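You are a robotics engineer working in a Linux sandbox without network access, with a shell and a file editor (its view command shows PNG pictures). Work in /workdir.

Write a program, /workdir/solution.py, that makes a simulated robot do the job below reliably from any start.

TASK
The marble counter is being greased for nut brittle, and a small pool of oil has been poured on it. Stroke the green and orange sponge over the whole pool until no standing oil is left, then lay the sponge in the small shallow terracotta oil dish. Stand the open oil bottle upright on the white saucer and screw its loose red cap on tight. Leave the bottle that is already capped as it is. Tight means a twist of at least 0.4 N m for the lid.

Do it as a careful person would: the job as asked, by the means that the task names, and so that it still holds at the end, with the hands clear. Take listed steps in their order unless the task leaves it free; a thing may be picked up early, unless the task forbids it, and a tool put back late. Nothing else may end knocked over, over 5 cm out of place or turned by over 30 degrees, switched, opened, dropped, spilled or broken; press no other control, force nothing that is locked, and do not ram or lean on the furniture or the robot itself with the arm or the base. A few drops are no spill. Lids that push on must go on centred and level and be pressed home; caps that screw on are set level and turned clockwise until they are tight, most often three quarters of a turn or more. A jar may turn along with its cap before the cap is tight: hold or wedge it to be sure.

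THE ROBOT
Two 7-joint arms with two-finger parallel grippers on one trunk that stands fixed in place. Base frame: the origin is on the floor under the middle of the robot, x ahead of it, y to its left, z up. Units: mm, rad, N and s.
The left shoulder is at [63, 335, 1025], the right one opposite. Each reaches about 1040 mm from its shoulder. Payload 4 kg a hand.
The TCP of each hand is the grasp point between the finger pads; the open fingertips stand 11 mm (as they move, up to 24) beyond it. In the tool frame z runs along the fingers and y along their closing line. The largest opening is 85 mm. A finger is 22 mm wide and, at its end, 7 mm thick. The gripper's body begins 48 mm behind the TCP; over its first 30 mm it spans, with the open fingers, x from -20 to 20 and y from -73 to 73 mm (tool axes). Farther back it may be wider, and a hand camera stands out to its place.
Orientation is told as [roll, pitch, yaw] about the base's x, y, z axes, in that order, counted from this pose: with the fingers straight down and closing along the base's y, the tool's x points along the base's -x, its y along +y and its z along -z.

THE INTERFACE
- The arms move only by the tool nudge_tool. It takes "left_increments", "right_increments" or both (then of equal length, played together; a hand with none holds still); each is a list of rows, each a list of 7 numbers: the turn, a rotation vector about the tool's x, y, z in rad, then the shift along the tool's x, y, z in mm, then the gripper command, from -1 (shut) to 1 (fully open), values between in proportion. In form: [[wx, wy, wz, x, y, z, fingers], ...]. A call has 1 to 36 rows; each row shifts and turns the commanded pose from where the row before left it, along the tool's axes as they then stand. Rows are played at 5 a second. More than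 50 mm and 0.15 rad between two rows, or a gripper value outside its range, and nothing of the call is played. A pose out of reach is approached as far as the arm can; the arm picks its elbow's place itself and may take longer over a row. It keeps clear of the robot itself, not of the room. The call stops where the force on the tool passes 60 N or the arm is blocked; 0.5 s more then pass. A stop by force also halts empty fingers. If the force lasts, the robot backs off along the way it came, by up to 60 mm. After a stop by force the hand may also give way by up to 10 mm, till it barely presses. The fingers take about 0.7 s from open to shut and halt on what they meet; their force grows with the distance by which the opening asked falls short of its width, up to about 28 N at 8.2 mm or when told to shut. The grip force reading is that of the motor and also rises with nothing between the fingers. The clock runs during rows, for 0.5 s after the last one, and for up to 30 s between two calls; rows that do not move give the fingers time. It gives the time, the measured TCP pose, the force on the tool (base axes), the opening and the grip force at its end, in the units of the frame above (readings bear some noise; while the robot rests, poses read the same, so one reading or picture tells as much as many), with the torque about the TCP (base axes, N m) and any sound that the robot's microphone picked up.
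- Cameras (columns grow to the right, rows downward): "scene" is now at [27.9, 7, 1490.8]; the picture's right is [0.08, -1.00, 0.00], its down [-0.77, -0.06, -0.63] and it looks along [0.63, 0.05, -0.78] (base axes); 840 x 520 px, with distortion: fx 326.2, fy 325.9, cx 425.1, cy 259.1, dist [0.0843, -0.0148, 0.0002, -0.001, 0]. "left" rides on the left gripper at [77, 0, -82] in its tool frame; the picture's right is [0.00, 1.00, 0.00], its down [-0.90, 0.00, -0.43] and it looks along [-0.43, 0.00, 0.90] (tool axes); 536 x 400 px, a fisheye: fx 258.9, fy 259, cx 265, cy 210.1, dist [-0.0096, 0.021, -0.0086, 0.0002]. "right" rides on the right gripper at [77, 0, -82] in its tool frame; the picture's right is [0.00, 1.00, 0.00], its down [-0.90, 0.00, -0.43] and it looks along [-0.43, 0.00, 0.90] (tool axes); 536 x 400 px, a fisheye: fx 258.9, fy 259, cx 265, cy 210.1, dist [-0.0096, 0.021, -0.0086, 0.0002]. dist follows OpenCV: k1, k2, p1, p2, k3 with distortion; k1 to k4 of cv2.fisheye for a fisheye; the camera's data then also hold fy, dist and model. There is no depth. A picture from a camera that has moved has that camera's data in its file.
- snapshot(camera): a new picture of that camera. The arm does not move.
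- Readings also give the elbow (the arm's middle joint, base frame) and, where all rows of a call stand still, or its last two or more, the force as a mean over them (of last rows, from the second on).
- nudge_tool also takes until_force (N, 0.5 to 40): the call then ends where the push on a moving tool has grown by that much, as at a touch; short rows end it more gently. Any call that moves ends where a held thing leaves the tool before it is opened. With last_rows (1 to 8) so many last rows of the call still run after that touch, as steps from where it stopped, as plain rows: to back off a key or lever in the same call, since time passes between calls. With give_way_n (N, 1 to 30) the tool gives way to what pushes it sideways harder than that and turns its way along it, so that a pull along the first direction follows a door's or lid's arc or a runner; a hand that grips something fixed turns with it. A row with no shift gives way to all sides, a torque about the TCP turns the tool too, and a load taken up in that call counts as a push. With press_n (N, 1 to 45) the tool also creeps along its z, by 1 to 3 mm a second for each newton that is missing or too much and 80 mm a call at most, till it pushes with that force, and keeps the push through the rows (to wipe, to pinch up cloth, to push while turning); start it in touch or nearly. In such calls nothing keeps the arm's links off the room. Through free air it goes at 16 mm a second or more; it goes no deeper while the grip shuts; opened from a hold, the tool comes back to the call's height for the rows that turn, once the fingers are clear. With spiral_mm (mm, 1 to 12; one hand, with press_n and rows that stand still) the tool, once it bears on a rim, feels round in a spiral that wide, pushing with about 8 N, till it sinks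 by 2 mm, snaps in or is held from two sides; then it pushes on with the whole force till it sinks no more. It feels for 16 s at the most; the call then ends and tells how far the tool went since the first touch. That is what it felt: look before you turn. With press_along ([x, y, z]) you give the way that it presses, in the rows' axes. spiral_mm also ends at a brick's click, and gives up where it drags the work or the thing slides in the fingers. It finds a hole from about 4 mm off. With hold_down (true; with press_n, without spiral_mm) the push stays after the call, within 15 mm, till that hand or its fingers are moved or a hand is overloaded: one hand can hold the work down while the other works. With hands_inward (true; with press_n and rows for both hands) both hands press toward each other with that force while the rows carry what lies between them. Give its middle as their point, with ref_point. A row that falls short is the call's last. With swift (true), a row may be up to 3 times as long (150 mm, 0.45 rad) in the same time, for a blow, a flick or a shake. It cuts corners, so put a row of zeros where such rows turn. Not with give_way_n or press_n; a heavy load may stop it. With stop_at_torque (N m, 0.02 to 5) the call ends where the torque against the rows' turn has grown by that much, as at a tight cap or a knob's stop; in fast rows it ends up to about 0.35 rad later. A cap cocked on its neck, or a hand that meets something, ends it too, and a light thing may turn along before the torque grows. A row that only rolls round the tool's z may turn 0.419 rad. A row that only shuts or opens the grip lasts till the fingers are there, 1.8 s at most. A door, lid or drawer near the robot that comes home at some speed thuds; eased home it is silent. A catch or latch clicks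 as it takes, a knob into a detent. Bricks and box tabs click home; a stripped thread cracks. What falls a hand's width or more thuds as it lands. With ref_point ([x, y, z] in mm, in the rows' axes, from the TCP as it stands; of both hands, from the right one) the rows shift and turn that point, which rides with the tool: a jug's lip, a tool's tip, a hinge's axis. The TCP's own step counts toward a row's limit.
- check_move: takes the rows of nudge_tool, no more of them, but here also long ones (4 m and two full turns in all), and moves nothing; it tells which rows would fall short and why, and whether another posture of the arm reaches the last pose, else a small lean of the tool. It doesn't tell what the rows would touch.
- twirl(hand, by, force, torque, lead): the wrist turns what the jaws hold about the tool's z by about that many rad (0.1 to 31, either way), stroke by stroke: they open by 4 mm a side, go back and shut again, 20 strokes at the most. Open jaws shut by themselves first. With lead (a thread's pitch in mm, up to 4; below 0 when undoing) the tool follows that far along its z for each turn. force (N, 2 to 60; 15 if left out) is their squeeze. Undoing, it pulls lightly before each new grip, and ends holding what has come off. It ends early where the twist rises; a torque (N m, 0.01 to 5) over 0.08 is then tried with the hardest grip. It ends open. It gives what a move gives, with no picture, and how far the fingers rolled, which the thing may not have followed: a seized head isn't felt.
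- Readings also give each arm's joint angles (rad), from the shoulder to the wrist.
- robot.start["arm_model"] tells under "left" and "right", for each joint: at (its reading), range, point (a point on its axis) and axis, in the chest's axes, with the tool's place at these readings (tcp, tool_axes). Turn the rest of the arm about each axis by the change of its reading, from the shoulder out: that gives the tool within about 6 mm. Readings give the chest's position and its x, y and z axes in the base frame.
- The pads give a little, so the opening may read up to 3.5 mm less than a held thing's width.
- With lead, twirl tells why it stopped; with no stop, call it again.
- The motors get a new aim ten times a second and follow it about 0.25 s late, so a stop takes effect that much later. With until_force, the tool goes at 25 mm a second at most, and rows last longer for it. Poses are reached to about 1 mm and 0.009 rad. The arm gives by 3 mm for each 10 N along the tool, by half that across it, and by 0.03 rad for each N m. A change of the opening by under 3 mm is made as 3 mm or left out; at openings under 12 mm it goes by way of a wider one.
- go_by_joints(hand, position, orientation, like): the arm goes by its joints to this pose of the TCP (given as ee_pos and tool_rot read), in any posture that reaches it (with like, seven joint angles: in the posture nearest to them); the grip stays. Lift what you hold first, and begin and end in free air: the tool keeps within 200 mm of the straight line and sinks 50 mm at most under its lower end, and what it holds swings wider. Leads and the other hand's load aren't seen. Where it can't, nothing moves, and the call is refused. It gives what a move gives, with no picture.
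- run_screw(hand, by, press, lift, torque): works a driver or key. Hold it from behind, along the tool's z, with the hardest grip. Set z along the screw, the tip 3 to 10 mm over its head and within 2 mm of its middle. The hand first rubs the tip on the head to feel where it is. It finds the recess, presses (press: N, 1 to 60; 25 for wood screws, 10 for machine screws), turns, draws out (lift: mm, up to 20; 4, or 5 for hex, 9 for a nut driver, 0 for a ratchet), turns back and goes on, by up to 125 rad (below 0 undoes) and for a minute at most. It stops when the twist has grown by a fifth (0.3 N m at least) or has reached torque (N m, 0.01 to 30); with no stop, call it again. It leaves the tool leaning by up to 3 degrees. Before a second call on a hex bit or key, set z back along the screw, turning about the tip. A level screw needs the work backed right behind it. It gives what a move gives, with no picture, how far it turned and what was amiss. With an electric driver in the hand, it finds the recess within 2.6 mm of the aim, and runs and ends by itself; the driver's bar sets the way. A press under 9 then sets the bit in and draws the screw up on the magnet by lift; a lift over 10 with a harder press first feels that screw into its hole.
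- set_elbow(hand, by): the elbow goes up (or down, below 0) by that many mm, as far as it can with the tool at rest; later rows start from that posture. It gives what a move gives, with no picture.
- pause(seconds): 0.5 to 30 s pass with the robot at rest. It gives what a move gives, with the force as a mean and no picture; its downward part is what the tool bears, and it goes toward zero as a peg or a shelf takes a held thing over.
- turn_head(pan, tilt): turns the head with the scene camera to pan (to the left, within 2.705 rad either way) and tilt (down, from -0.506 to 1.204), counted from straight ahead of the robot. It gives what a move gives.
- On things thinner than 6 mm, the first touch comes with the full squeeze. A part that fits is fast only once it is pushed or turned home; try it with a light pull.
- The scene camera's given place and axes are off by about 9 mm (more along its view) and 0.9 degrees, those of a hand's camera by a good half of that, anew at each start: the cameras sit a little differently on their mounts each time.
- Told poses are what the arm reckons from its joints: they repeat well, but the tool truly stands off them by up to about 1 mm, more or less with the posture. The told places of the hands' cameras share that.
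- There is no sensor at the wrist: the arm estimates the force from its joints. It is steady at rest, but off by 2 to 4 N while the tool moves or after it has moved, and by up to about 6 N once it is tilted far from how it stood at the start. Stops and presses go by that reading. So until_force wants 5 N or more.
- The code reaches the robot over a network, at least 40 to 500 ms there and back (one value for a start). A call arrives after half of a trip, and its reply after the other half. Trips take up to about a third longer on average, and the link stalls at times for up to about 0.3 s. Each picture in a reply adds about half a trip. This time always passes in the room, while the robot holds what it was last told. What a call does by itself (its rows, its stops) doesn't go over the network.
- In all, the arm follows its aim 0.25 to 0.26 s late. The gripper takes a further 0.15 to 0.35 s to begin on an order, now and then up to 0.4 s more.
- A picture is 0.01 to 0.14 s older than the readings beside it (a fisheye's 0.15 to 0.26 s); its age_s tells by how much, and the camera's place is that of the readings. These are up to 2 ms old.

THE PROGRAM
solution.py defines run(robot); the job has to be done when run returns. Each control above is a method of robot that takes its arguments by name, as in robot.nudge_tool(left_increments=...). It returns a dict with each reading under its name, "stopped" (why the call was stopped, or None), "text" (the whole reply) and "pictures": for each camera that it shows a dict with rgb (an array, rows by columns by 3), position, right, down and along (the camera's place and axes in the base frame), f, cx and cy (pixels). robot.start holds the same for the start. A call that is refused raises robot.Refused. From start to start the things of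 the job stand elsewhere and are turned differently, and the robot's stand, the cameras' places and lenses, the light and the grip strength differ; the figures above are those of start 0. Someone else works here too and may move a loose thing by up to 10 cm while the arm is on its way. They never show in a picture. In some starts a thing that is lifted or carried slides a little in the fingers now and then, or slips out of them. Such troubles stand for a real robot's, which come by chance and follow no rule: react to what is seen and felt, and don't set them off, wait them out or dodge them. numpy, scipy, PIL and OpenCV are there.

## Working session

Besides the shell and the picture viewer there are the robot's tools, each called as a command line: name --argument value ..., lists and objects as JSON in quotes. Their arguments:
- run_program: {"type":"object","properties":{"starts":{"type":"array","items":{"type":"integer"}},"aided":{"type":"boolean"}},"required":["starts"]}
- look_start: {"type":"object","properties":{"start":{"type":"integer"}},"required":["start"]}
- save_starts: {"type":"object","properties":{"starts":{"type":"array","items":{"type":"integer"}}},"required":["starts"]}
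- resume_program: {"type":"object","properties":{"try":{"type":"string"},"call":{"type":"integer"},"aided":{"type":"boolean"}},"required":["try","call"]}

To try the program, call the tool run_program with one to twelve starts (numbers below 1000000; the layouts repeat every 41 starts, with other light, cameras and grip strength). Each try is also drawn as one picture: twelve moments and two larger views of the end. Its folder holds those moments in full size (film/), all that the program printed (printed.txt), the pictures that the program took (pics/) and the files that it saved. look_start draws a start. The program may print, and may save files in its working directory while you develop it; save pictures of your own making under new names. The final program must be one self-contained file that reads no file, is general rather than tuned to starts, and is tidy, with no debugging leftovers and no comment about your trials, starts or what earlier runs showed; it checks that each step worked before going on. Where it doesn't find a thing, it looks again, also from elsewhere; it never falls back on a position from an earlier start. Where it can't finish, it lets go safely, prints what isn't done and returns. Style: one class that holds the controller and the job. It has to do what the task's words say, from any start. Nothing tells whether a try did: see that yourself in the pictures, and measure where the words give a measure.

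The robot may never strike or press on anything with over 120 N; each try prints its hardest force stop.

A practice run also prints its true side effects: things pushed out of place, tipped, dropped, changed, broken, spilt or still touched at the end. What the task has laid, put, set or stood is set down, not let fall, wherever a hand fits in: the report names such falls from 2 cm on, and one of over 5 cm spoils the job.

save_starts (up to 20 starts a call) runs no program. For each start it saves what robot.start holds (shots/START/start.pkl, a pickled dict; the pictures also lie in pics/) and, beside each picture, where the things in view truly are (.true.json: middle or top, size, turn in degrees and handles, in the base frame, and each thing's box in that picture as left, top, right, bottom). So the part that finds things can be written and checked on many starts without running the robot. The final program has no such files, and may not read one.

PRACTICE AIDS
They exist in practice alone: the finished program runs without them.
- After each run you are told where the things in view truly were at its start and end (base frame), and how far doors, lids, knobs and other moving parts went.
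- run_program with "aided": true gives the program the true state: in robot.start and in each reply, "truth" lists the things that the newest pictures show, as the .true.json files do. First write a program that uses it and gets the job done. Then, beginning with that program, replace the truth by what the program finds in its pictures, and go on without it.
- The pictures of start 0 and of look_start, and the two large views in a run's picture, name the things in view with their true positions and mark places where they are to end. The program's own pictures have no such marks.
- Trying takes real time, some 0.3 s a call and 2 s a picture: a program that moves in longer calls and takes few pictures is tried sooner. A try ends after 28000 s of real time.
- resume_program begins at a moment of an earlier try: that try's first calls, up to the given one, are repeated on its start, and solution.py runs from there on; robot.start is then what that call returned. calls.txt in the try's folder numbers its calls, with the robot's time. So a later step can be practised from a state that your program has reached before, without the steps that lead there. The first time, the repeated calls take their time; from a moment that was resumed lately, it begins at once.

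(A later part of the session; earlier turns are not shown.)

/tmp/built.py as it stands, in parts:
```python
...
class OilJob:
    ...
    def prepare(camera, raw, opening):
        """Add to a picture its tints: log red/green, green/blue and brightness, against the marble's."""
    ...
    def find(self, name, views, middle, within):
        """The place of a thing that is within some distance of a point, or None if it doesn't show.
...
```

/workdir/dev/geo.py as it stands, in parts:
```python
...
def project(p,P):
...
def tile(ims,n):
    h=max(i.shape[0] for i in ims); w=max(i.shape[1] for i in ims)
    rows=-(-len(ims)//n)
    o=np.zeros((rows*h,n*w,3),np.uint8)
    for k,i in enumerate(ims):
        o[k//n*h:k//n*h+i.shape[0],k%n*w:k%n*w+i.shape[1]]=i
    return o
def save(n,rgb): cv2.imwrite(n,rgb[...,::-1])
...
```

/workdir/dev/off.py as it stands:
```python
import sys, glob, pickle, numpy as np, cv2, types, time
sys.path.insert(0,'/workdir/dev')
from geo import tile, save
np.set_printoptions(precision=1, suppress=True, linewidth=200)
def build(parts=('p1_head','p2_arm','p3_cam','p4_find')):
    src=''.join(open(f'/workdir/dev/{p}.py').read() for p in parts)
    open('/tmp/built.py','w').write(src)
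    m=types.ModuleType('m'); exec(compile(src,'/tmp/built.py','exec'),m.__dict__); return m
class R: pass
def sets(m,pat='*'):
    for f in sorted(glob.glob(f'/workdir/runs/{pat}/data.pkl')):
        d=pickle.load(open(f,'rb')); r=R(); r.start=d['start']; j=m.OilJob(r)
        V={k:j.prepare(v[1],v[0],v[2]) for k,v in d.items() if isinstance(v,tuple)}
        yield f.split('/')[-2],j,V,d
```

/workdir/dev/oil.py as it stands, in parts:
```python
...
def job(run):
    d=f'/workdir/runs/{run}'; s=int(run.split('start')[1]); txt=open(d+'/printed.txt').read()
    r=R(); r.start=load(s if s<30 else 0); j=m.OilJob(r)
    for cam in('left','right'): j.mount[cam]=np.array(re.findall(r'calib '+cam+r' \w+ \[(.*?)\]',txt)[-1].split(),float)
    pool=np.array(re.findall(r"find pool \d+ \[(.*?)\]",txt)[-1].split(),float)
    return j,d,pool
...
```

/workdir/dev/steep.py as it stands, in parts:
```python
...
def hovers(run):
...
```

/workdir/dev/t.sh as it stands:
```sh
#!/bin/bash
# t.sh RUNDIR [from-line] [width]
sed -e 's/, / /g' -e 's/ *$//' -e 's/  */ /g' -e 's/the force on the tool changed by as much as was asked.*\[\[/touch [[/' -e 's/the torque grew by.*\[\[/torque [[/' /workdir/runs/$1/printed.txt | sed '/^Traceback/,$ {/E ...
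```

```bash
cd /workdir; cat dev/oil.py; cat dev/far.py; cat dev/mock.py; cat dev/lib.py
```

```text
from off import *
from geo import *
import re
m=build()
def job(run):
    d=f'/workdir/runs/{run}'; s=int(run.split('start')[1]); txt=open(d+'/printed.txt').read()
    r=R(); r.start=load(s if s<30 else 0); j=m.OilJob(r)
    for cam in('left','right'): j.mount[cam]=np.array(re.findall(r'calib '+cam+r' \w+ \[(.*?)\]',txt)[-1].split(),float)
    pool=np.array(re.findall(r"find pool \d+ \[(.*?)\]",txt)[-1].split(),float)
    return j,d,pool
if __name__=='__main__':
  ims=[]
  for run,ns in(('020_start14',['073_left','098_left']),('020_start20',['074_left','098_left'])):
    j,d,pool=job(run)
    for n in ns:
        p=pic(f'{d}/pics/{n}.png'); v=j.prepare('left',p,46)
        g=j.grid(pool,60,1.0); t,seen=j.layer(v,g,930)
        oil=seen&j.colour(t,'oil film')&(np.linalg.norm(g-pool,axis=-1)<55)
        oil=cv2.morphologyEx(np.uint8(oil),cv2.MORPH_OPEN,np.ones((2,2)))>0
        im=p['rgb'].copy()
        for q in j.project(v,np.c_[g[oil],np.full(oil.sum(),930)]): im[int(q[1]),int(q[0])]=(255,0,255)
        c=j.project(v,np.c_[pool+55*np.c_[np.cos(np.arange(0,6.3,.1)),np.sin(np.arange(0,6.3,.1))],np.full(63,930)])
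        for q in c: cv2.circle(im,(int(q[0]),int(q[1])),1,(0,255,255),-1)
        print(n,oil.sum(),g[oil].mean(0)-pool,np.round(t[oil].mean(0),2).tolist())
        ims.append(cv2.resize(im[20:260,130:410],None,fx=1.4,fy=1.4,interpolation=cv2.INTER_NEAREST))
  save('/tmp/a.png',tile(ims,4))
from off import *
from geo import *
import re,json
m=build(); ims=[]
runs=sorted(glob.glob('/workdir/runs/020_*'))+[r for r in sorted(glob.glob('/workdir/runs/018_*')) if r.split('start')[1] not in('2','5','6','11')]
for d in runs:
    s=int(d.split('start')[1]); r=R(); r.start=load(s); j=m.OilJob(r); b=np.array(truth(s)['oil bottle']['centre'][:2],float)
    out=[]; V=[]
    for cam in('left','right'):
        p=pic(sorted(glob.glob(f'{d}/pics/*_{cam}.png'))[1]); v=j.prepare(cam,p,85); V.append(v)
        g=j.grid([760,0],330,2.0); sc=j.likeness('bottle',v,g); near=np.linalg.norm(g-b,axis=-1)<25
        k=np.unravel_index((sc*~near).argmax(),sc.shape)
        out.append('%s %.2f false %.2f %s d%.0f'%(cam[0],sc[near].max(),sc[k],g[k].astype(int).tolist(),np.linalg.norm(p['position']-[*b,1111])))
        if s in(18,19):
            u=j.project(v,[*b,1111]).astype(int); im=np.pad(p['rgb'],((60,60),(60,60),(0,0)))[u[1]+20:u[1]+120,u[0]+15:u[0]+105]
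            ims.append(cv2.resize(im,None,fx=4,fy=4,interpolation=cv2.INTER_CUBIC))
    print(s,b,' | '.join(out))
save('/tmp/a.png',tile(ims,4))
import sys; sys.path.insert(0,'/workdir/dev')
from off import *
import geo, json
from scipy.spatial.transform import Rotation
m=build(('p1_head','p2_arm','p3_cam','p4_find','p5_job'))
def things(i):
    T={}
    for c in ['scene','left','right']:
        for t in json.load(open(f'/workdir/shots/{i}/pics/000_{c}.true.json'))['things']:
            T.setdefault(t['name'] if t['name']!='lid' else ('lid' if t['centre'][2]<1000 else 'vlid'),t)
    return T
def layout(i):
    T=things(i); c=lambda n:np.array(T[n]['centre'][:2],float)
    ref=[(n,o) for n,o in(('stone mortar',(925,-15)),('vinegar bottle',(837,136)),('lid',(720,-50)),('hob front left knob',(490,260))) if n in T][0]
    off=np.round((c(ref[0])-ref[1])/50)*50
    at={'pool':off+[448,111],'cap':off+[720,-50],'capped bottle':off+[837,136],'mortar':off+[925,-15],'pestle':np.r_[off+[947,-101],-1.32]}
    for k,n in(('dish','board oil dish'),('saucer','saucer'),('bottle','oil bottle')):
        if n not in T: return None
        at[k]=c(n)
    if 'polishing pad' not in T: return None
    q=np.array(T['polishing pad']['corners'])[:,:2]; e=sorted([q[1]-q[0],q[2]-q[1]],key=np.linalg.norm)[1]
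    at['sponge']=np.r_[c('polishing pad'),np.arctan2(e[1],e[0])]
    return at
class Mock(m.OilJob):
    def __init__(s,i,at):
        r=R(); r.start=geo.load(i); r.Refused=KeyError; super().__init__(r); s.at=dict(at); s.P={h:s.home(h) for h in s.SIDE}
        s.middle=np.mean([at[k][:2] for k in('pool','sponge','dish','saucer','cap')],0); s.log=[]; s.n=0
    def pose(s,h): return s.P[h].copy()
    def width(s,h): return s.opening[h] or (30 if s.held[h] else 67)
    def grip(s,h,o): s.opening[h]=o; return s.width(h)
    def move(s,h,*ps,step=0,turn=0,**o):
        for p in ps:
            r=s.reach(h,np.linspace(s.P[h],p,10)).min()
            if r<-6: s.log.append(f'!reach {h} {r:.0f} {p}')
            s.P[h]=np.array(p,float)
        return bool(o)
    def call(s,*a,**k): pass
    def picture(s,c): pass
    def find(s,name,*a): return s.at.get(name)
    def cover(s,*a): return np.ones((99,99))
    def put_down(s,h,p,**k): s.P[h]=p.copy(); return True
    def start_thread(s,h,f): s.held[h],s.capped=None,True
    def holds(s,h,v=None): return True
    def park(s,h): s.is_home(h) or s.travel(h,s.home(h))
    def stroke(s,*a): pass
    def feel(s,h): s.n+=5; return np.array([s.n,s.n])
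    def ahead(s,h,v): return np.float64(0)
    def calibrate(s,*a): return True
    def standing_oil(s,h): s.watch(h,'pool'); return []
    def screw(s,h,*a):
        p,mm=s.over_neck(h,np.radians(np.arange(0,25,3)),s.STROKE); s.log.append(f'screw {np.degrees(p[3]):.0f}/{np.degrees(p[4]):.0f} m{mm:.0f}'); s.P[h]=p
    def travel(s,h,g):
        a=s.pose(h); v,c=s.route(h,a,g,s.held[h]); pts=np.concatenate([np.linspace(p,q,40) for p,q in zip([a,*v],[*v,g])]); room=s.room(h,pts,load=s.held[h])
        if s.held[h]=='bottle' or room.min()<10 or c>1e5: s.log.append(f'[{s.held[h]} room{room.min():.0f} up{pts[:,2].max()-a[2]:.0f} c{c:.0f}]')
        s.check(c<1e5,f'no way {h} {a} {g}'); s.move(h,*v,g)
    def approach(s,name,plan,*o):
        p=plan(); s.log.append(f'{name}:{p[0][0]} {np.degrees(p[1][3]):.0f}/{np.degrees(p[1][4]):.0f} m{p[2]:.0f}'); return super().approach(name,lambda:p,*o)
def one(a):
    i,seed=a; at=layout(i)
    if at is None: return f'{i} incomplete'
    tag=''
    if seed:
        rg=np.random.default_rng(seed*100+i); k=['sponge','dish','saucer','cap','bottle'][(i+seed)%5]
        rad={'pool':35,'sponge':54,'dish':52,'saucer':68,'cap':16,'bottle':34,'capped bottle':34,'mortar':63}; off=at['cap']-[720,-50]
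        for _ in range(500):
            a=rg.uniform(0,6.28); p=at[k][:2]+rg.uniform(50,100)*np.array([np.cos(a),np.sin(a)]); q=p-off
            if all(np.linalg.norm(p-at[n][:2])>rad[n]+rad[k]+8 for n in rad if n!=k) and 335+rad[k]*.7<q[0]<1045-rad[k] and -110+rad[k]*.7<q[1]<215-rad[k]: at[k]=np.r_[p,at[k][2:]+0.4]; tag=f' moved {k} to {p}'; break
    j=Mock(i,at); t=time.time()
    try:
        if not seed:
            for h in j.SIDE: j.study_counter(h); j.park(h)
        for st in(j.wipe_pool,j.lay_sponge,j.stand_bottle,j.cap_bottle): st()
    except RuntimeError as e: j.log.append('FAIL '+str(e))
    return f'{i}{tag} b{at["bottle"]} {time.time()-t:.0f}s '+' '.join(j.log)
if __name__=='__main__':
    from multiprocessing import Pool
    seed=int(sys.argv[1]); ids=[int(x) for x in sys.argv[2:]] or range(30)
    for o in Pool(2).imap(one,[(i,seed) for i in ids]): print(o,flush=True)
import numpy as np, pickle, json
from scipy.spatial.transform import Rotation as Rot
R0=np.diag([-1.,1,-1])
def rv(v): return Rot.from_rotvec(v).as_matrix()
def lg(R): return Rot.from_matrix(R).as_rotvec()
def rpy2R(r): return Rot.from_euler('xyz',r).as_matrix()@R0
def R2rpy(R): return Rot.from_matrix(R@R0).as_euler('xyz')
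def ori(az,tilt):
    """fingers lean by tilt from straight down toward azimuth az; camera on the far/top side"""
    return rv([0,0,az])@rv([0,-tilt,0])@np.diag([1.,-1,-1])
class Kin:
    def __init__(s,start,hand):
        m=start['arm_model'][hand]; c=np.array(start['chest position'])
        s.at=np.array(m['at']); s.lim=np.array(m['range']); s.P=np.array(m['point'])+c
        s.A=np.array(m['axis']); s.A/=np.linalg.norm(s.A,axis=1)[:,None]
        s.p0=np.array(m['tcp'])+c; s.R0=np.array(m['tool_axes']).T
    def fk(s,q):
        R=np.eye(3); t=np.zeros(3); P=[];A=[]
        Rs=Rot.from_rotvec(s.A*(q-s.at)[:,None]).as_matrix()
        for i in range(7):
            P.append(R@s.P[i]+t); A.append(R@s.A[i])
            t=t+R@(s.P[i]-Rs[i]@s.P[i]); R=R@Rs[i]
        return R@s.p0+t,R@s.R0,np.array(P),np.array(A)
    def ik(s,p,R,q,n=60):
        q=np.array(q,float)
        for _ in range(n):
            x,Q,P,A=s.fk(q)
            e=np.r_[(p-x)/300,lg(R@Q.T)]
            if np.abs(e).max()<1e-3: return q,True
            J=np.vstack([np.cross(A,x-P).T/300,A.T])
            for _ in range(3):
                d=J.T@np.linalg.solve(J@J.T+1e-3*np.eye(6),e)
                bad=((q<=s.lim[:,0]+1e-6)&(d<0))|((q>=s.lim[:,1]-1e-6)&(d>0))
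                if not bad.any(): break
                J[:,bad]=0
            q=np.clip(q+d*min(1,0.3/np.abs(d).max()),s.lim[:,0],s.lim[:,1])
        return q,False
class Bot:
    def __init__(s,robot):
        s.r=robot; s.s=dict(robot.start); s.n=0
        s.g={h:(1.0 if s.s[h+'_grip_width']>80 else -1.0) for h in('left','right')}; s.truth={}
        s.note(robot.start)
    def note(s,r):
        s.s.update(r)
        for t in r.get('truth') or []: s.truth[t['name']]=t
        return r
    def call(s,name,**k):
        r=s.note(getattr(s.r,name)(**k)); s.n+=1
        return r
    def pose(s,h): return np.array(s.s[h+'_ee_pos']),rpy2R(s.s[h+'_tool_rot'])
    def rep(s,h,tag=''):
        S=s.s
        print(f"#{s.n} t={S['time']} {tag} {h} p={S[h+'_ee_pos']} rot={S[h+'_tool_rot']} F={S[h+'_ft_force']} T={S[h+'_torque']} w={S[h+'_grip_width']} gf={S[h+'_grip_force']} q={S[h+'_joint angles']} el={S[h+'_elbow']} stop={S['stopped']}")
    def extra(s,r):
        print('    ',[l for l in r['text'].split('\n') if not l.startswith(('left_','right_','chest','head','time','left joints','right joints'))])
    def rows(s,h,p1,R1,step=40,turn=0.14,spin=0.0,frm=None):
        p0,Ra=frm or s.pose(h); p1=np.array(p1,float)
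        if R1 is None: R1=Ra
        w=lg(rv([0,0,-spin])@R1@Ra.T)
        n=max(1,int(np.ceil(max(np.linalg.norm(p1-p0)/step,(np.linalg.norm(w)+abs(spin))/turn))))
        out=[];p,R=p0,Ra
        for k in range(1,n+1):
            pk=p0+(p1-p0)*k/n; Rk=rv([0,0,spin*k/n])@rv(w*k/n)@Ra
            out.append([*map(float,lg(R.T@Rk)),*map(float,R.T@(pk-p)),s.g[h]]); p,R=pk,Rk
        return out
    def go(s,h,p,R=None,step=40,turn=0.14,spin=0.0,tag='',**k):
        rows=s.rows(h,p,R,step,turn,spin)
        for i in range(0,len(rows),36):
            r=s.call('nudge_tool',**{h+'_increments':rows[i:i+36]},**k)
            if r['stopped']: break
        s.rep(h,tag+' ->'+str(np.round(p,1)))
        if k: s.extra(r)
        return r
    def grip(s,h,width):
        s.g[h]=float(np.clip(width/42.5-1,-1,1))
        r=s.call('nudge_tool',**{h+'_increments':[[0,0,0,0,0,0,s.g[h]]]*2}); s.rep(h,f'grip {width}'); return r
    def snap(s,c):
        r=s.call('snapshot',camera=c); p=r['pictures'][c]
        if c!='scene': json.dump({k:s.s[c+'_'+k] for k in('ee_pos','tool_rot','grip_width')},open(f'pose_{s.n:03d}_{c}.json','w'))
        return p
```

```bash
cd /workdir; dev/t.sh 020_start15 1 220 | grep -n -A14 "plan bottle" | head -60; head -c 1200 runs/020_start15/calls.txt; for s in 2 5 6 11 14 15 16 17 18 19 20 21; do dev/t.sh 020_start$s 1 200 | grep "grip .* 44" | head -1; done
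```

```text
29:[73 t132] plan bottle left [ 879.8 57. 1112. ] [-10. 57.] 139
30-[78 t147] find bottle ['l'] [879.6 55.9] err [-0.4 -0.1] score [1.02]
31-[81 t150] find bottle ['l'] [880. 55.4] err [ 0. -0.6] score [1.03]
32-[84 t154] grip left 0.0 -> 26.4 F 28.1 [ 879.6 55.1 1111.3]
33-[85 t155] INHAND bottle [-85.4 0.6 56.5 0. ] at [881.0 55.0 1029.0]
34-[86 t157] INHAND bottle [-111. -11. 112.8 0. ] at [871.0 54.0 1029.0]
35-[86 t157] stopped: row 5 (left hand): the held thing left the tool; the commanded pose is now the measured one [[-1.0 -1.0 -0.5]]
36-[86 t157] ARM left [ 834.6 53.5 1183.4] [-17.7 57.1] err [491.3 194.6 21.4] elbow [-16.8 -62.4 -11.1] [0.621 0.663 0.579 0.995 -0.592 0.593 0.3]
37-While standing the bottle on the saucer: the left hand was stopped: stopped in row 5 (left hand): the held thing left the tool; the commanded pose is now the measured one.
38:[89 t166] plan bottle left [ 834.6 53.5 1112. ] [-65. 78.] 145
39-[93 t176] find bottle ['l'] [869.7 55.2] err [-1.3 1.2] score [0.95]
40:[94 t178] plan bottle left [ 869.7 55.2 1112. ] [-10. 54.] 138
41-[98 t187] find bottle ['l'] [870.6 54.2] err [-0.4 0.2] score [1.04]
42-[101 t190] find bottle ['l'] [870.6 54. ] err [-0.4 0. ] score [1.06]
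43-[104 t194] grip left 0.0 -> 26.4 F 29.0 [ 870.8 53.4 1111.7]
44-[105 t195] INHAND bottle [-66.6 -0.1 48.1 0. ] at [871.0 54.0 1048.0]
45-[111 t211] find saucer ['r'] [ 341.9 -142. ] err [-0.1 -1. ] score [0.67]
46-[115 t218] put_down bottle True [ 0.1 -0.4 -0.2] [-1.5 -1.1 6.0]
47-[119 t224] find bottle ['l'] [ 341.9 -140.9] err [-0.1 1.1] score [1.09]
48-[123 t231] find cap on bottle ['s'] None err None score [0.07]
49:[123 t231] plan bottle left [ 341.9 -140.9 1001. ] [-100. 80.] 115
50-[128 t242] find bottle ['r'] [ 341.9 -140.3] err [-0.1 1.7] score [0.95]
51-[131 t245] find bottle ['r'] [ 341.7 -140.3] err [-0.3 1.7] score [0.97]
52-[134 t249] grip left 0 -> 66.3 F 28.8 [ 342. -140.3 1001.2]
53-[134 t249] plan cap right [ 620.2 -148.1 956. ] [0. 0.] 182
54-[138 t256] find cap ['r'] [ 618. -149.3] err [-2. 0.7] score [0.91]
55-[141 t259] find cap ['r'] [ 618.8 -149.5] err [-1.2 0.5] score [0.92]
56-[144 t263] grip right 0.0 -> 31.6 F 29.3 [ 619. -149.3 955.2]
57-[145 t264] INHAND cap [ 0.8 0.6 17.9 0. ] at [620.0 -150.0 956.0]
58-[148 t272] lid [348.0 -178.0 1163.0] vlid [737.0 36.0 1123.0] bottle [343.0 -142.0 1034.0] 0 pose [ 348.3 -178. 1180.4]
59-[148 t272] find bottle ['r'] [ 343.1 -144.6] err [ 0.1 -2.6] score [0.84]
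60-[148 t272] ahead cap 1.0
61-[151 t276] feel 0.13 (-0.08 0.35) pull -0.1 (0.0) [ 342.9 -144.5 1162.8] hd 1.75
62-[154 t280] put_down cap True [-0.1 0.5 9.4] [-1.4 -0.6 9.4]
63-[155 t286] SPIRAL ['ol went since the first touch: [-0.1 3.7 -9.5]'] ): it sank and bears again or is held from two sides; the com [(array([ 342.6 -140.6 1149.1]) [0.7 1.7 -0.6])]
1 4.2 s nudge_tool
2 8.4 s nudge_tool
3 9.6 s turn_head
4 10.7 s pause
5 10.8 s snapshot
6 14.0 s nudge_tool
7 15.1 s pause
8 15.2 s snapshot
9 17.8 s nudge_tool
10 20.1 s nudge_tool
11 21.2 s pause
12 21.3 s snapshot
13 23.7 s nudge_tool
14 28.4 s nudge_tool
15 29.5 s pause
16 29.6 s snapshot
17 32.7 s nudge_tool
18 33.8 s pause
19 34.0 s snapshot
20 36.1 s set_elbow
21 40.8 s nudge_tool
22 41.9 s pause
23 42.0 s snapshot
24 45.1 s nudge_tool
25 46.2 s pause
26 46.3 s snapshot
27 50.6 s nudge_tool
28 53.6 s nudge_tool
29 54.8 s pause
30 54.9 s snapshot
31 58.0 s nudge_tool
32 59.1 s pause
33 59.2 s snapshot
34 63.9 s nudge_tool
35 65.1 s pause
36 65.2 s snapshot
37 68.3 s nudge_tool
38 69.4 s pause
39 69.5 s snapshot
40 73.2 s nudge_tool
41 75.6 s nudge_tool
42 80.4 s nudge_tool
43 81.5 s pause
44 81.6 s snapshot
45 83.3 s nudge_tool
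46 84.4 s pause
47 84.5 s snapshot
48 85.8 s nudge_tool
49 86.6 s nudge_tool
50 88.5 s nudge_tool
51 89.9 s nudge_tool
52 91.0 s pause
53 91.1 s snapshot
54 95.6 s nudge_tool
55 96.8 s nudge_tool
56 97.6 s nudge_tool
57 105.5 s nudge_tool
58 111.6 s nudge_tool
59 112.7 s pause
60 112.8 s snapshot
61 115.5 s set_elbow
62 118.5 s nudge_tool
63 119.7 s p[49 t96] grip left 44.0 -> 46.4 F 6.7 [540.4 -38.5 966.2]
[52 t98] grip right 44.0 -> 46.0 F 6.8 [ 522.7 -123.8 965.6]
[49 t89] grip right 44.0 -> 46.4 F 6.4 [616.3 -46.4 965. ]
[50 t90] grip left 44.0 -> 45.3 F 6.4 [477.1 -9.1 965.7]
[49 t92] grip left 44.0 -> 46.0 F 7.0 [ 515.6 -128.3 965.8]
[50 t88] grip right 44.0 -> 46.5 F 7.0 [ 489.5 -138.4 965.4]
[51 t89] grip right 44.0 -> 46.3 F 6.8 [561. -92.6 965.3]
[49 t89] grip right 44.0 -> 45.9 F 5.8 [ 622.4 -126.5 964.1]
[67 t141] grip left 44.0 -> 45.9 F 6.8 [463.7 -70.4 966.5]
[50 t88] grip left 44.0 -> 45.9 F 6.8 [516. -75. 965.7]
[49 t88] grip left 44.0 -> 43.2 F 7.3 [508.2 -30. 966. ]
```

```bash
cd /workdir; for s in 11 15 16 17 18 19 20 21; do echo == $s; dev/t.sh 020_start$s 1 200 | sed -n '/put_down cap/,$p' | grep -v "find\|lid \[" | awk '/put_down|SPIRAL|ARM|While/ {print substr($0,1,150); next} /feel/ {printf "%s/%s ", $4, $8} /grip/ {printf "| "} /stopped/ {printf "S "} END {print ""}'; done
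```

```text
== 11
[130 t236] put_down cap True [ 0.4 -0.2 10.5] [-1.8 -0.6 8.6]
[131 t251] SPIRAL ['l went since the first touch: [-2.2 -4.5 -9.2]'] ): it sank and bears again or is held from two sides; the com [(array([ 313.7 -98
0.01/-1.0 -0.07/4.5 | -0.23/-0.6 | -0.10/-0.8 | -0.21/-0.5 S 0.34/0.1 0.36/-0.3 0.44/-0.6 0.54/-0.1 
== 15
[154 t280] put_down cap True [-0.1 0.5 9.4] [-1.4 -0.6 9.4]
[155 t286] SPIRAL ['ol went since the first touch: [-0.1 3.7 -9.5]'] ): it sank and bears again or is held from two sides; the com [(array([ 342.6 -14
-0.12/-0.3 -0.07/4.8 | -0.14/-1.4 | -0.03/-1.6 | 0.01/-0.1 S 0.59/1.2 0.62/0.3 0.65/-0.1 0.76/0.1 
== 16
[133 t225] put_down cap True [-0.2 -0.3 9.1] [0.5 0.5 7.1]
[134 t234] SPIRAL ['ol went since the first touch: [-1.7 2.3 -9.5]'] : it sank and bears again or is held from two sides; the comm [(array([ 361.8 -91
-0.11/1.4 0.12/5.7 | -0.07/0.8 | -0.06/1.1 | 0.02/1.1 S 0.42/1.5 0.49/1.6 0.64/0.4 0.44/0.2 0.60/-0.1 0.65/0.7 0.78/0.3 
== 17
[131 t224] put_down cap True [ 0.1 -0.2 9.8] [1.3 1.7 5.8]
[132 t231] SPIRAL ['ol went since the first touch: [2.8 -0.1 -9.0]'] ): it sank and bears again or is held from two sides; the com [(array([ 483.8 -11
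0.42/2.6 0.56/6.7 | 0.37/3.2 | 0.45/2.0 | 0.55/2.3 S 0.79/3.0 1.02/3.6 1.08/2.8 0.94/3.0 1.04/3.3 1.11/3.2 1.10/3.4 
== 18
[151 t320] put_down cap True [-0.1 0.9 11.1] [-0.3 -0.7 8.7]
[152 t326] SPIRAL ['l went since the first touch: [-0.1 -3.5 -9.4]'] ): it sank and bears again or is held from two sides; the com [(array([ 314.8 -99
0.22/1.6 0.16/5.8 | 0.15/0.4 | 0.02/0.7 | 0.00/0.1 S 0.54/0.8 0.62/0.8 0.70/0.7 
== 19

== 20
[180 t337] put_down cap True [-0.2 0.3 9.3] [-0.7 -0.4 6.0]
[181 t344] SPIRAL ['ool went since the first touch: [0.2 4.3 -9.2]'] : it sank and bears again or is held from two sides; the comm [(array([ 379.9 -44
0.08/-0.1 0.17/3.5 | 0.14/-0.3 | 0.07/-0.9 | 0.14/-1.0 S 0.75/-0.5 0.94/-0.7 
== 21
[131 t226] put_down cap True [-0.4 -0.1 9.9] [1.6 -1.0 5.1]
[132 t232] SPIRAL ['ol went since the first touch: [-0.8 3.1 -9.4]'] : it sank and bears again or is held from two sides; the comm [(array([ 362. -40.
-0.26/-1.1 -0.25/2.0 -0.23/5.5 | -0.17/-1.7 | -0.22/-2.0 | -0.20/-0.6 S 0.17/0.2 0.29/-0.6 0.35/-0.2 0.51/-0.1 
```

```bash
cd /workdir; for s in 2 5 6 11 15 16 17 18 20 21; do echo == $s; dev/t.sh 020_start$s 1 200 | sed -n '/grip .* 0 -> 6[0-9]/,/SPIRAL/p' | grep -v "find cap\|put_down\|ARM" | sed -e 's/vlid \[[^]]*\]//' -e 's/SPIRAL.*touch://' -e 's/^\[[0-9]* t[0-9]*\]//' | cut -c1-110; done
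```

```text
== 2
 grip right 0 -> 65.2 F 29.0 [ 384.2 -47. 1000.6]
 plan cap left [665.2 -43.8 958.6] [-30. 18.] 154
 grip left 0.0 -> 31.7 F 28.8 [664.5 -47.7 957.8]
 INHAND cap [-1. -0.4 20.2 1. ] at [669.0 -50.0 957.0]
 lid [360.0 -20.0 1165.0]  bottle [384.0 -47.0 1034.0] 0 pose [ 356.7 -15.8 1183.7]
 find bottle ['l'] [384.3 -47.8] err [ 0.3 -0.8] score [0.81]
 ahead cap -0.5
 feel 0.26 (0.26 0.25) pull -0.2 (0.5) [ 381.5 -43.7 1165.6] hd -0.87
  [-0.6 -4.1 0.2]'] [(array([ 380.8 -47.3 1150.6]) [4.9 6.5 7.8])]
== 5
 grip left 0 -> 66.8 F 30.5 [ 350.5 -138.6 1001.4]
 plan cap right [ 624.6 -137.3 956. ] [0. 0.] 184
 plan cap right [ 619.3 -151.2 956. ] [0. 0.] 186
 grip right 0.0 -> 31.5 F 30.7 [ 619.5 -151.6 956.1]
 INHAND cap [ 0.3 0.2 18.3 0. ] at [620.0 -152.0 956.0]
 lid [339.0 -175.0 1163.0]  bottle [350.0 -140.0 1034.0] 0 pose [ 338.7 -175.1 1181.1]
 find bottle ['r'] [ 350.3 -143.6] err [ 0.3 -3.6] score [0.82]
 ahead cap 1.0
 feel 0.01 (0.28 -0.27) pull -0.1 (0.0) [ 350.2 -143.8 1163.5] hd 1.22
  [2.5 3.4 -9.3]'] ): it sank and bears again or is held from two sides; the com [(array([ 352.8 -140. 1149.7]
== 6
 grip right 0 -> 67.1 F 30.1 [ 414.5 -48.1 1001.3]
 plan cap left [714.9 -47. 958.6] [-20. 18.] 141
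 grip left 0.0 -> 31.2 F 31.0 [713. -49.9 959.8]
 INHAND cap [-0.4 -1. 23.1 0. ] at [720.0 -51.0 956.0]
 lid [396.0 -16.0 1162.0]  bottle [414.0 -48.0 1034.0] 0 pose [ 392.3 -11.1 1183.7]
 find bottle ['l'] [413.8 -48.9] err [-0.2 -0.9] score [0.86]
 ahead cap 0.0
 feel 0.04 (0.06 0.03) pull 0.9 (-1.1) [ 410.4 -43.8 1165.1] hd -1.05
  [-2.2 1.4 -9.4]'] : it sank and bears again or is held from two sides; the comm [(array([ 408.6 -42.3 1153.2
== 11
 grip left 0 -> 66.0 F 36.6 [ 316.2 -91.8 1000.7]
 plan cap right [620.9 -94.3 956.6] [0. 3.] 179
 grip right 0.0 -> 31.5 F 37.4 [617.1 -98.9 956.9]
 INHAND cap [ 2.4 -0.3 19. 1. ] at [621.0 -99.0 956.0]
 lid [322.0 -127.0 1163.0]  bottle [316.0 -94.0 1034.0] 0 pose [ 322.6 -130.1 1182.2]
 find bottle ['r'] [315.2 -93.2] err [-0.8 0.8] score [0.79]
 ahead cap 5.0
 feel -0.20 (-0.14 -0.26) pull -0.3 (0.4) [ 315.5 -94.5 1163.2] hd 1.74
  [-2.2 -4.5 -9.2]'] ): it sank and bears again or is held from two sides; the com [(array([ 313.7 -98.8 1150.
== 15
 grip left 0 -> 66.3 F 28.8 [ 342. -140.3 1001.2]
 plan cap right [ 620.2 -148.1 956. ] [0. 0.] 182
 grip right 0.0 -> 31.6 F 29.3 [ 619. -149.3 955.2]
 INHAND cap [ 0.8 0.6 17.9 0. ] at [620.0 -150.0 956.0]
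 lid [348.0 -178.0 1163.0]  bottle [343.0 -142.0 1034.0] 0 pose [ 348.3 -178. 1180.4]
 find bottle ['r'] [ 343.1 -144.6] err [ 0.1 -2.6] score [0.84]
 ahead cap 1.0
 feel 0.13 (-0.08 0.35) pull -0.1 (0.0) [ 342.9 -144.5 1162.8] hd 1.75
  [-0.1 3.7 -9.5]'] ): it sank and bears again or is held from two sides; the com [(array([ 342.6 -140.6 1149.
== 16
 grip right 0 -> 67.2 F 27.7 [ 367.2 -98.8 1001.9]
 plan cap left [666.1 -98. 958.3] [-30. 15.] 146
 grip left 0.0 -> 31.6 F 27.7 [665. -98.3 957.8]
 INHAND cap [-0.4 -0.1 20.1 1. ] at [670.0 -100.0 957.0]
 lid [343.0 -71.0 1163.0]  bottle [366.0 -97.0 1034.0] 0 pose [ 339.2 -66.7 1182.1]
 find bottle ['l'] [366.6 -97.5] err [ 0.6 -0.5] score [0.83]
 ahead cap -0.5
 feel -0.11 (0.05 -0.27) pull 2.0 (-2.7) [ 363.3 -94.3 1165.2] hd -0.87
  [-1.7 2.3 -9.5]'] : it sank and bears again or is held from two sides; the comm [(array([ 361.8 -91.9 1150.7
== 17
 grip left 0 -> 66.9 F 37.7 [ 480. -107.7 1001.6]
 plan cap right [716.2 -99. 958.3] [10. 15.] 152
 grip right 0.0 -> 31.2 F 37.6 [ 714.3 -101.1 958.5]
 INHAND cap [ 0.5 0.2 21.5 0. ] at [721.0 -100.0 956.0]
 lid [492.0 -142.0 1163.0]  bottle [480.0 -109.0 1034.0] 0 pose [ 494.3 -147.1 1182.9]
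 find bottle ['r'] [ 479.2 -108.2] err [-0.8 0.8] score [0.81]
 ahead cap 3.5
 feel 0.34 (0.17 0.50) pull 2.3 (-1.1) [ 481.3 -113.1 1165.5] hd 1.92
  [2.8 -0.1 -9.0]'] ): it sank and bears again or is held from two sides; the com [(array([ 483.8 -113.2 1152.
== 18
 grip left 0 -> 65.1 F 38.5 [ 316.3 -95.5 1001.5]
 plan cap right [618.5 -97.9 956.6] [0. 3.] 183
 grip right 0.0 -> 31.5 F 38.7 [ 617.4 -100.4 957.5]
 INHAND cap [ 1.9 -0.3 19.2 0. ] at [620.0 -100.0 956.0]
 lid [303.0 -128.0 1161.0]  bottle [316.0 -96.0 1034.0] 0 pose [ 301.6 -130.1 1180.9]
 find bottle ['r'] [315.5 -96.1] err [-0.5 -0.1] score [0.78]
 ahead cap 3.0
 feel 0.28 (0.11 0.45) pull 0.8 (0.4) [ 315.2 -96.6 1164.2] hd 1.22
  [-0.1 -3.5 -9.4]'] ): it sank and bears again or is held from two sides; the com [(array([ 314.8 -99.8 1151.
== 20
 grip right 0 -> 67.2 F 36.2 [ 383.6 -53.8 1000.6]
 plan cap left [664.4 -45.1 958.3] [-30. 15.] 154
 grip left 0.0 -> 31.5 F 37.0 [663.9 -47.8 957.6]
 INHAND cap [ 1.2 0.3 20.1 0. ] at [670.0 -51.0 957.0]
 lid [360.0 -27.0 1163.0]  bottle [383.0 -52.0 1034.0] 0 pose [ 355.8 -21.5 1182.1]
 find bottle ['l'] [382.9 -52.8] err [-0.1 -0.8] score [0.83]
 ahead cap 2.5
 feel 0.01 (0.15 -0.13) pull 0.0 (-0.4) [ 380. -49.4 1164.9] hd -0.87
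  [0.2 4.3 -9.2]'] : it sank and bears again or is held from two sides; the comm [(array([ 379.9 -44.7 1151.5]
== 21
 grip right 0 -> 66.7 F 39.3 [ 367.3 -47.8 1001.1]
 plan cap left [666.6 -47.6 958.3] [-30. 15.] 154
 grip left 0.0 -> 31.7 F 39.9 [664.5 -48.3 958.1]
 INHAND cap [ 0.5 -0.3 21. 0. ] at [670.0 -51.0 956.0]
 lid [344.0 -21.0 1163.0]  bottle [366.0 -46.0 1034.0] 0 pose [ 339.6 -16.5 1183.5]
 find bottle ['l'] [366. -47.4] err [-0. -1.4] score [0.88]
 ahead cap 2.5
 feel -0.24 (-0.05 -0.44) pull -0.2 (-1.3) [ 363.1 -43.3 1165.3] hd -0.87
  [-0.8 3.1 -9.4]'] : it sank and bears again or is held from two sides; the comm [(array([ 362. -40.5 1151.8]
```

```bash
cd /workdir/dev; cat off.py geo.py | head -80; ls ../runs/020_start5/pics | tail -12; cat steep.py
```

```text
import sys, glob, pickle, numpy as np, cv2, types, time
sys.path.insert(0,'/workdir/dev')
from geo import tile, save
np.set_printoptions(precision=1, suppress=True, linewidth=200)
def build(parts=('p1_head','p2_arm','p3_cam','p4_find')):
    src=''.join(open(f'/workdir/dev/{p}.py').read() for p in parts)
    open('/tmp/built.py','w').write(src)
    m=types.ModuleType('m'); exec(compile(src,'/tmp/built.py','exec'),m.__dict__); return m
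class R: pass
def sets(m,pat='*'):
    for f in sorted(glob.glob(f'/workdir/runs/{pat}/data.pkl')):
        d=pickle.load(open(f,'rb')); r=R(); r.start=d['start']; j=m.OilJob(r)
        V={k:j.prepare(v[1],v[0],v[2]) for k,v in d.items() if isinstance(v,tuple)}
        yield f.split('/')[-2],j,V,d
import pickle, json, numpy as np, cv2
def load(i):
    return pickle.load(open(f'/workdir/shots/{i}/start.pkl','rb'))
def truth(i):
    T={}
    for c in ['scene','left','right']:
        for t in json.load(open(f'/workdir/shots/{i}/pics/000_{c}.true.json'))['things']:
            T.setdefault(t['name'],t)
    return T
def project(p,P):
    P=np.asarray(P,float); R=np.array([p['right'],p['down'],p['along']],float)
    c=(P-np.array(p['position']))@R.T
    d=p['dist']
    if p['model']=='fisheye':
        r=np.hypot(c[...,0],c[...,1])+1e-9; th=np.arctan2(r,c[...,2])
        td=th*(1+d[0]*th**2+d[1]*th**4+d[2]*th**6+d[3]*th**8)
        x=c[...,0]/r*td; y=c[...,1]/r*td
    else:
        a=c[...,0]/c[...,2]; b=c[...,1]/c[...,2]; r2=a*a+b*b
        k=1+d[0]*r2+d[1]*r2**2+d[4]*r2**3
        x=a*k+2*d[2]*a*b+d[3]*(r2+2*a*a); y=b*k+d[2]*(r2+2*b*b)+2*d[3]*a*b
    return np.stack([p['f']*x+p['cx'],p['fy']*y+p['cy']],-1)
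def tile(ims,n):
    h=max(i.shape[0] for i in ims); w=max(i.shape[1] for i in ims)
    rows=-(-len(ims)//n)
    o=np.zeros((rows*h,n*w,3),np.uint8)
    for k,i in enumerate(ims):
        o[k//n*h:k//n*h+i.shape[0],k%n*w:k%n*w+i.shape[1]]=i
    return o
def save(n,rgb): cv2.imwrite(n,rgb[...,::-1])
import glob
def pic(f):
    p=json.load(open(f[:-4]+'.json')); p['rgb']=cv2.imread(f)[...,::-1].copy(); p['file']=f
    for k in('position','right','down','along','dist'): p[k]=np.array(p[k],float)
    return p
def rundir(r): return glob.glob(f'/workdir/runs/{int(r):03d}_*')[0]
def pics(r,pat='*'): return [pic(f) for f in sorted(glob.glob(f'{rundir(r)}/pics/{pat}.png'))]
def sheet(ps,n=3,out='/tmp/a.png',k=1):
    ims=[]
    for p in ps:
        im=p['rgb'].copy()
        if k!=1: im=cv2.resize(im,None,fx=k,fy=k,interpolation=cv2.INTER_AREA if k<1 else cv2.INTER_CUBIC)
        cv2.putText(im,p['file'].split('/')[-1][:-4],(5,18),0,0.6,(255,255,0),1); ims.append(im)
    save(out,tile(ims,n))
def last(): return int(sorted(glob.glob('/workdir/runs/*'))[-1].split('/')[-1][:3])
def overview(r=None,n=5,k=0.65,sel=slice(None)):
    ps=[p for p in pics(r or last()) if '000' not in p['file']]
    for p in ps:
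        if 'scene' in p['file']: p['rgb']=cv2.resize(p['rgb'][60:360,230:632],(536,400))
    sheet(ps[sel],n=n,k=k)
134_right.json
134_right.png
142_right.json
142_right.png
147_right.json
147_right.png
150_right.json
150_right.png
158_right.json
158_right.png
242_right.json
242_right.png
import sys; sys.path.insert(0,'/workdir/dev')
from ring import *
import ring
def hovers(run):
    t=open(f'/workdir/runs/{run}/printed.txt').read()
    L=re.findall(r'\[(\d+) t\d+\] +lid \[([^\]]*)\] vlid .*? bottle \[([^\]]*)\] \S+ pose \[([^\]]*)\]',t)
    P=[geo.pic(f) for f in sorted(glob.glob(f'/workdir/runs/{run}/pics/*t.png'))]
    for n,lid,b,pose in L:
        lid,b,pose=[np.array(x.replace(',',' ').split(),float) for x in(lid,b,pose)]
        for p in P:
            A=np.array([p['down'],p['along']]); x=-0.9003*A[0]-0.4352*A[1]; z=-0.4352*A[0]+0.9003*A[1]; x/=np.linalg.norm(x); z/=np.linalg.norm(z)
            if np.linalg.norm(p['position']-77*x+82*z-pose)<3.5 and not p.get('used'): p['used']=1; yield p,lid,b,pose,x,z; break
if __name__=='__main__':
  for run in sys.argv[1:]:
    j=job(0,mounts(run))
    for p,lid,b,pose,x,z in hovers(run):
        if lid[2]<1140: continue
        cam=p['file'].split('_')[-1][:-4]; v=j.prepare(cam,p,31.5); j.floor['bottle']=935
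        L=np.arctan2(x[2],-z[2]); way=x[:2]/np.linalg.norm(x[:2])
        r=j.find('bottle',[v],b[:2],20); sc=j.dbg
        grip=pose+17*z; nominal=grip[2]-9-11*np.sin(L); j.floor['cap']=nominal
        ah=np.arange(0,30,0.25); W=np.r_[way,0]; ac=np.array([way[1],-way[0],0]); pts=np.r_[grip[:2],nominal]+ah[:,None,None]*W+np.arange(-3,4)[:,None]*ac
        on=j.colour(j.sample(v,pts)[0],'red').mean(1)>0.5; c=grip[:2]+way*(ah[np.argmin(np.r_[on,False])-1]-15.7)
        print(run,p['file'][-13:-4],'L%.0f'%np.degrees(L),'ring',None if r is None else r-b[:2],'%.2f'%sc[0],'| cap',None if c is None else (c-lid[:2]),'%.2f'%j.dbg[0],'true along %.1f dz %.1f'%((lid[:2]-grip[:2])@way,lid[2]-8-nominal),'seen along',None if c is None else round((c-grip[:2])@way,1))
```

```bash
cd /workdir/dev; cat > neck.py <<'E'
from off import *
from geo import *
import re,sys
m=build(('p1_head','p2_arm','p3_cam','p4_find','p5_job'))
from steep import hovers
from oil import job
ims=[]
for s in (5,15,11,18,17,20,6,2):
    run=f'020_start{s}'; j,d,pool=job(run)
    for p,lid,b,pose,x,z in hovers(run):
        if lid[2]<1140: continue
        cam=p['file'].split('_')[-1][:-4]; v=j.prepare(cam,p,31.5); j.floor['bottle']=935
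        r=j.find('bottle',[v],b[:2],20); print(s,p['file'][-13:],r-b[:2],j.dbg,j.mount[cam])
        K=3; u=j.project(v,[*b[:2],1120]).astype(int); u0=u-[55,50]
        im=cv2.resize(p['rgb'][u0[1]:u0[1]+125,u0[0]:u0[0]+110],None,fx=K,fy=K,interpolation=cv2.INTER_CUBIC)
        a=np.arange(0,6.28,.2)
        for rr,zz,col in((14.5,1116,(0,255,255)),(12.5,1133,(0,0,255))):
            for q in j.project(v,np.c_[b[:2]+rr*np.c_[np.cos(a),np.sin(a)],np.full(len(a),zz)]): cv2.circle(im,tuple(((q-u0+.5)*K).astype(int).tolist()),1,col,-1)
        cv2.putText(im,str(s),(5,18),0,0.6,(255,255,0),1); ims.append(im)
save('/tmp/a.png',tile(ims,4))
E
export OMP_NUM_THREADS=1; python3 neck.py
```

```text
5 158_right.png [ 0.4 -3.6] [0.8] [-4.  -1.1 -1.8  0.3 -0.3  0.6]
15 179_right.png [ 0.  -2.6] [0.8] [-3.6 -2.5  6.1 -2.4 -0.8  0.2]
11 152_right.png [-0.8  0.7] [0.8] [-2.7  2.4 -0.  -1.   2.5 -3.3]
18 178_right.png [-0.5 -0.1] [0.8] [ 3.5  5.  -6.1 -1.2 -0.1 -3.9]
20 /207_left.png [-0.2 -0.9] [0.8] [ 3.8  2.1  8.4 -1.9 -0.  -2.7]
6 /150_left.png [-0.2 -1. ] [0.9] [-1.8  3.1 -5.9  0.2  1.  -0.7]
2 /151_left.png [ 0.1 -0.7] [0.8] [-6.3  0.8  2.4  2.   1.2 -3.3]
```

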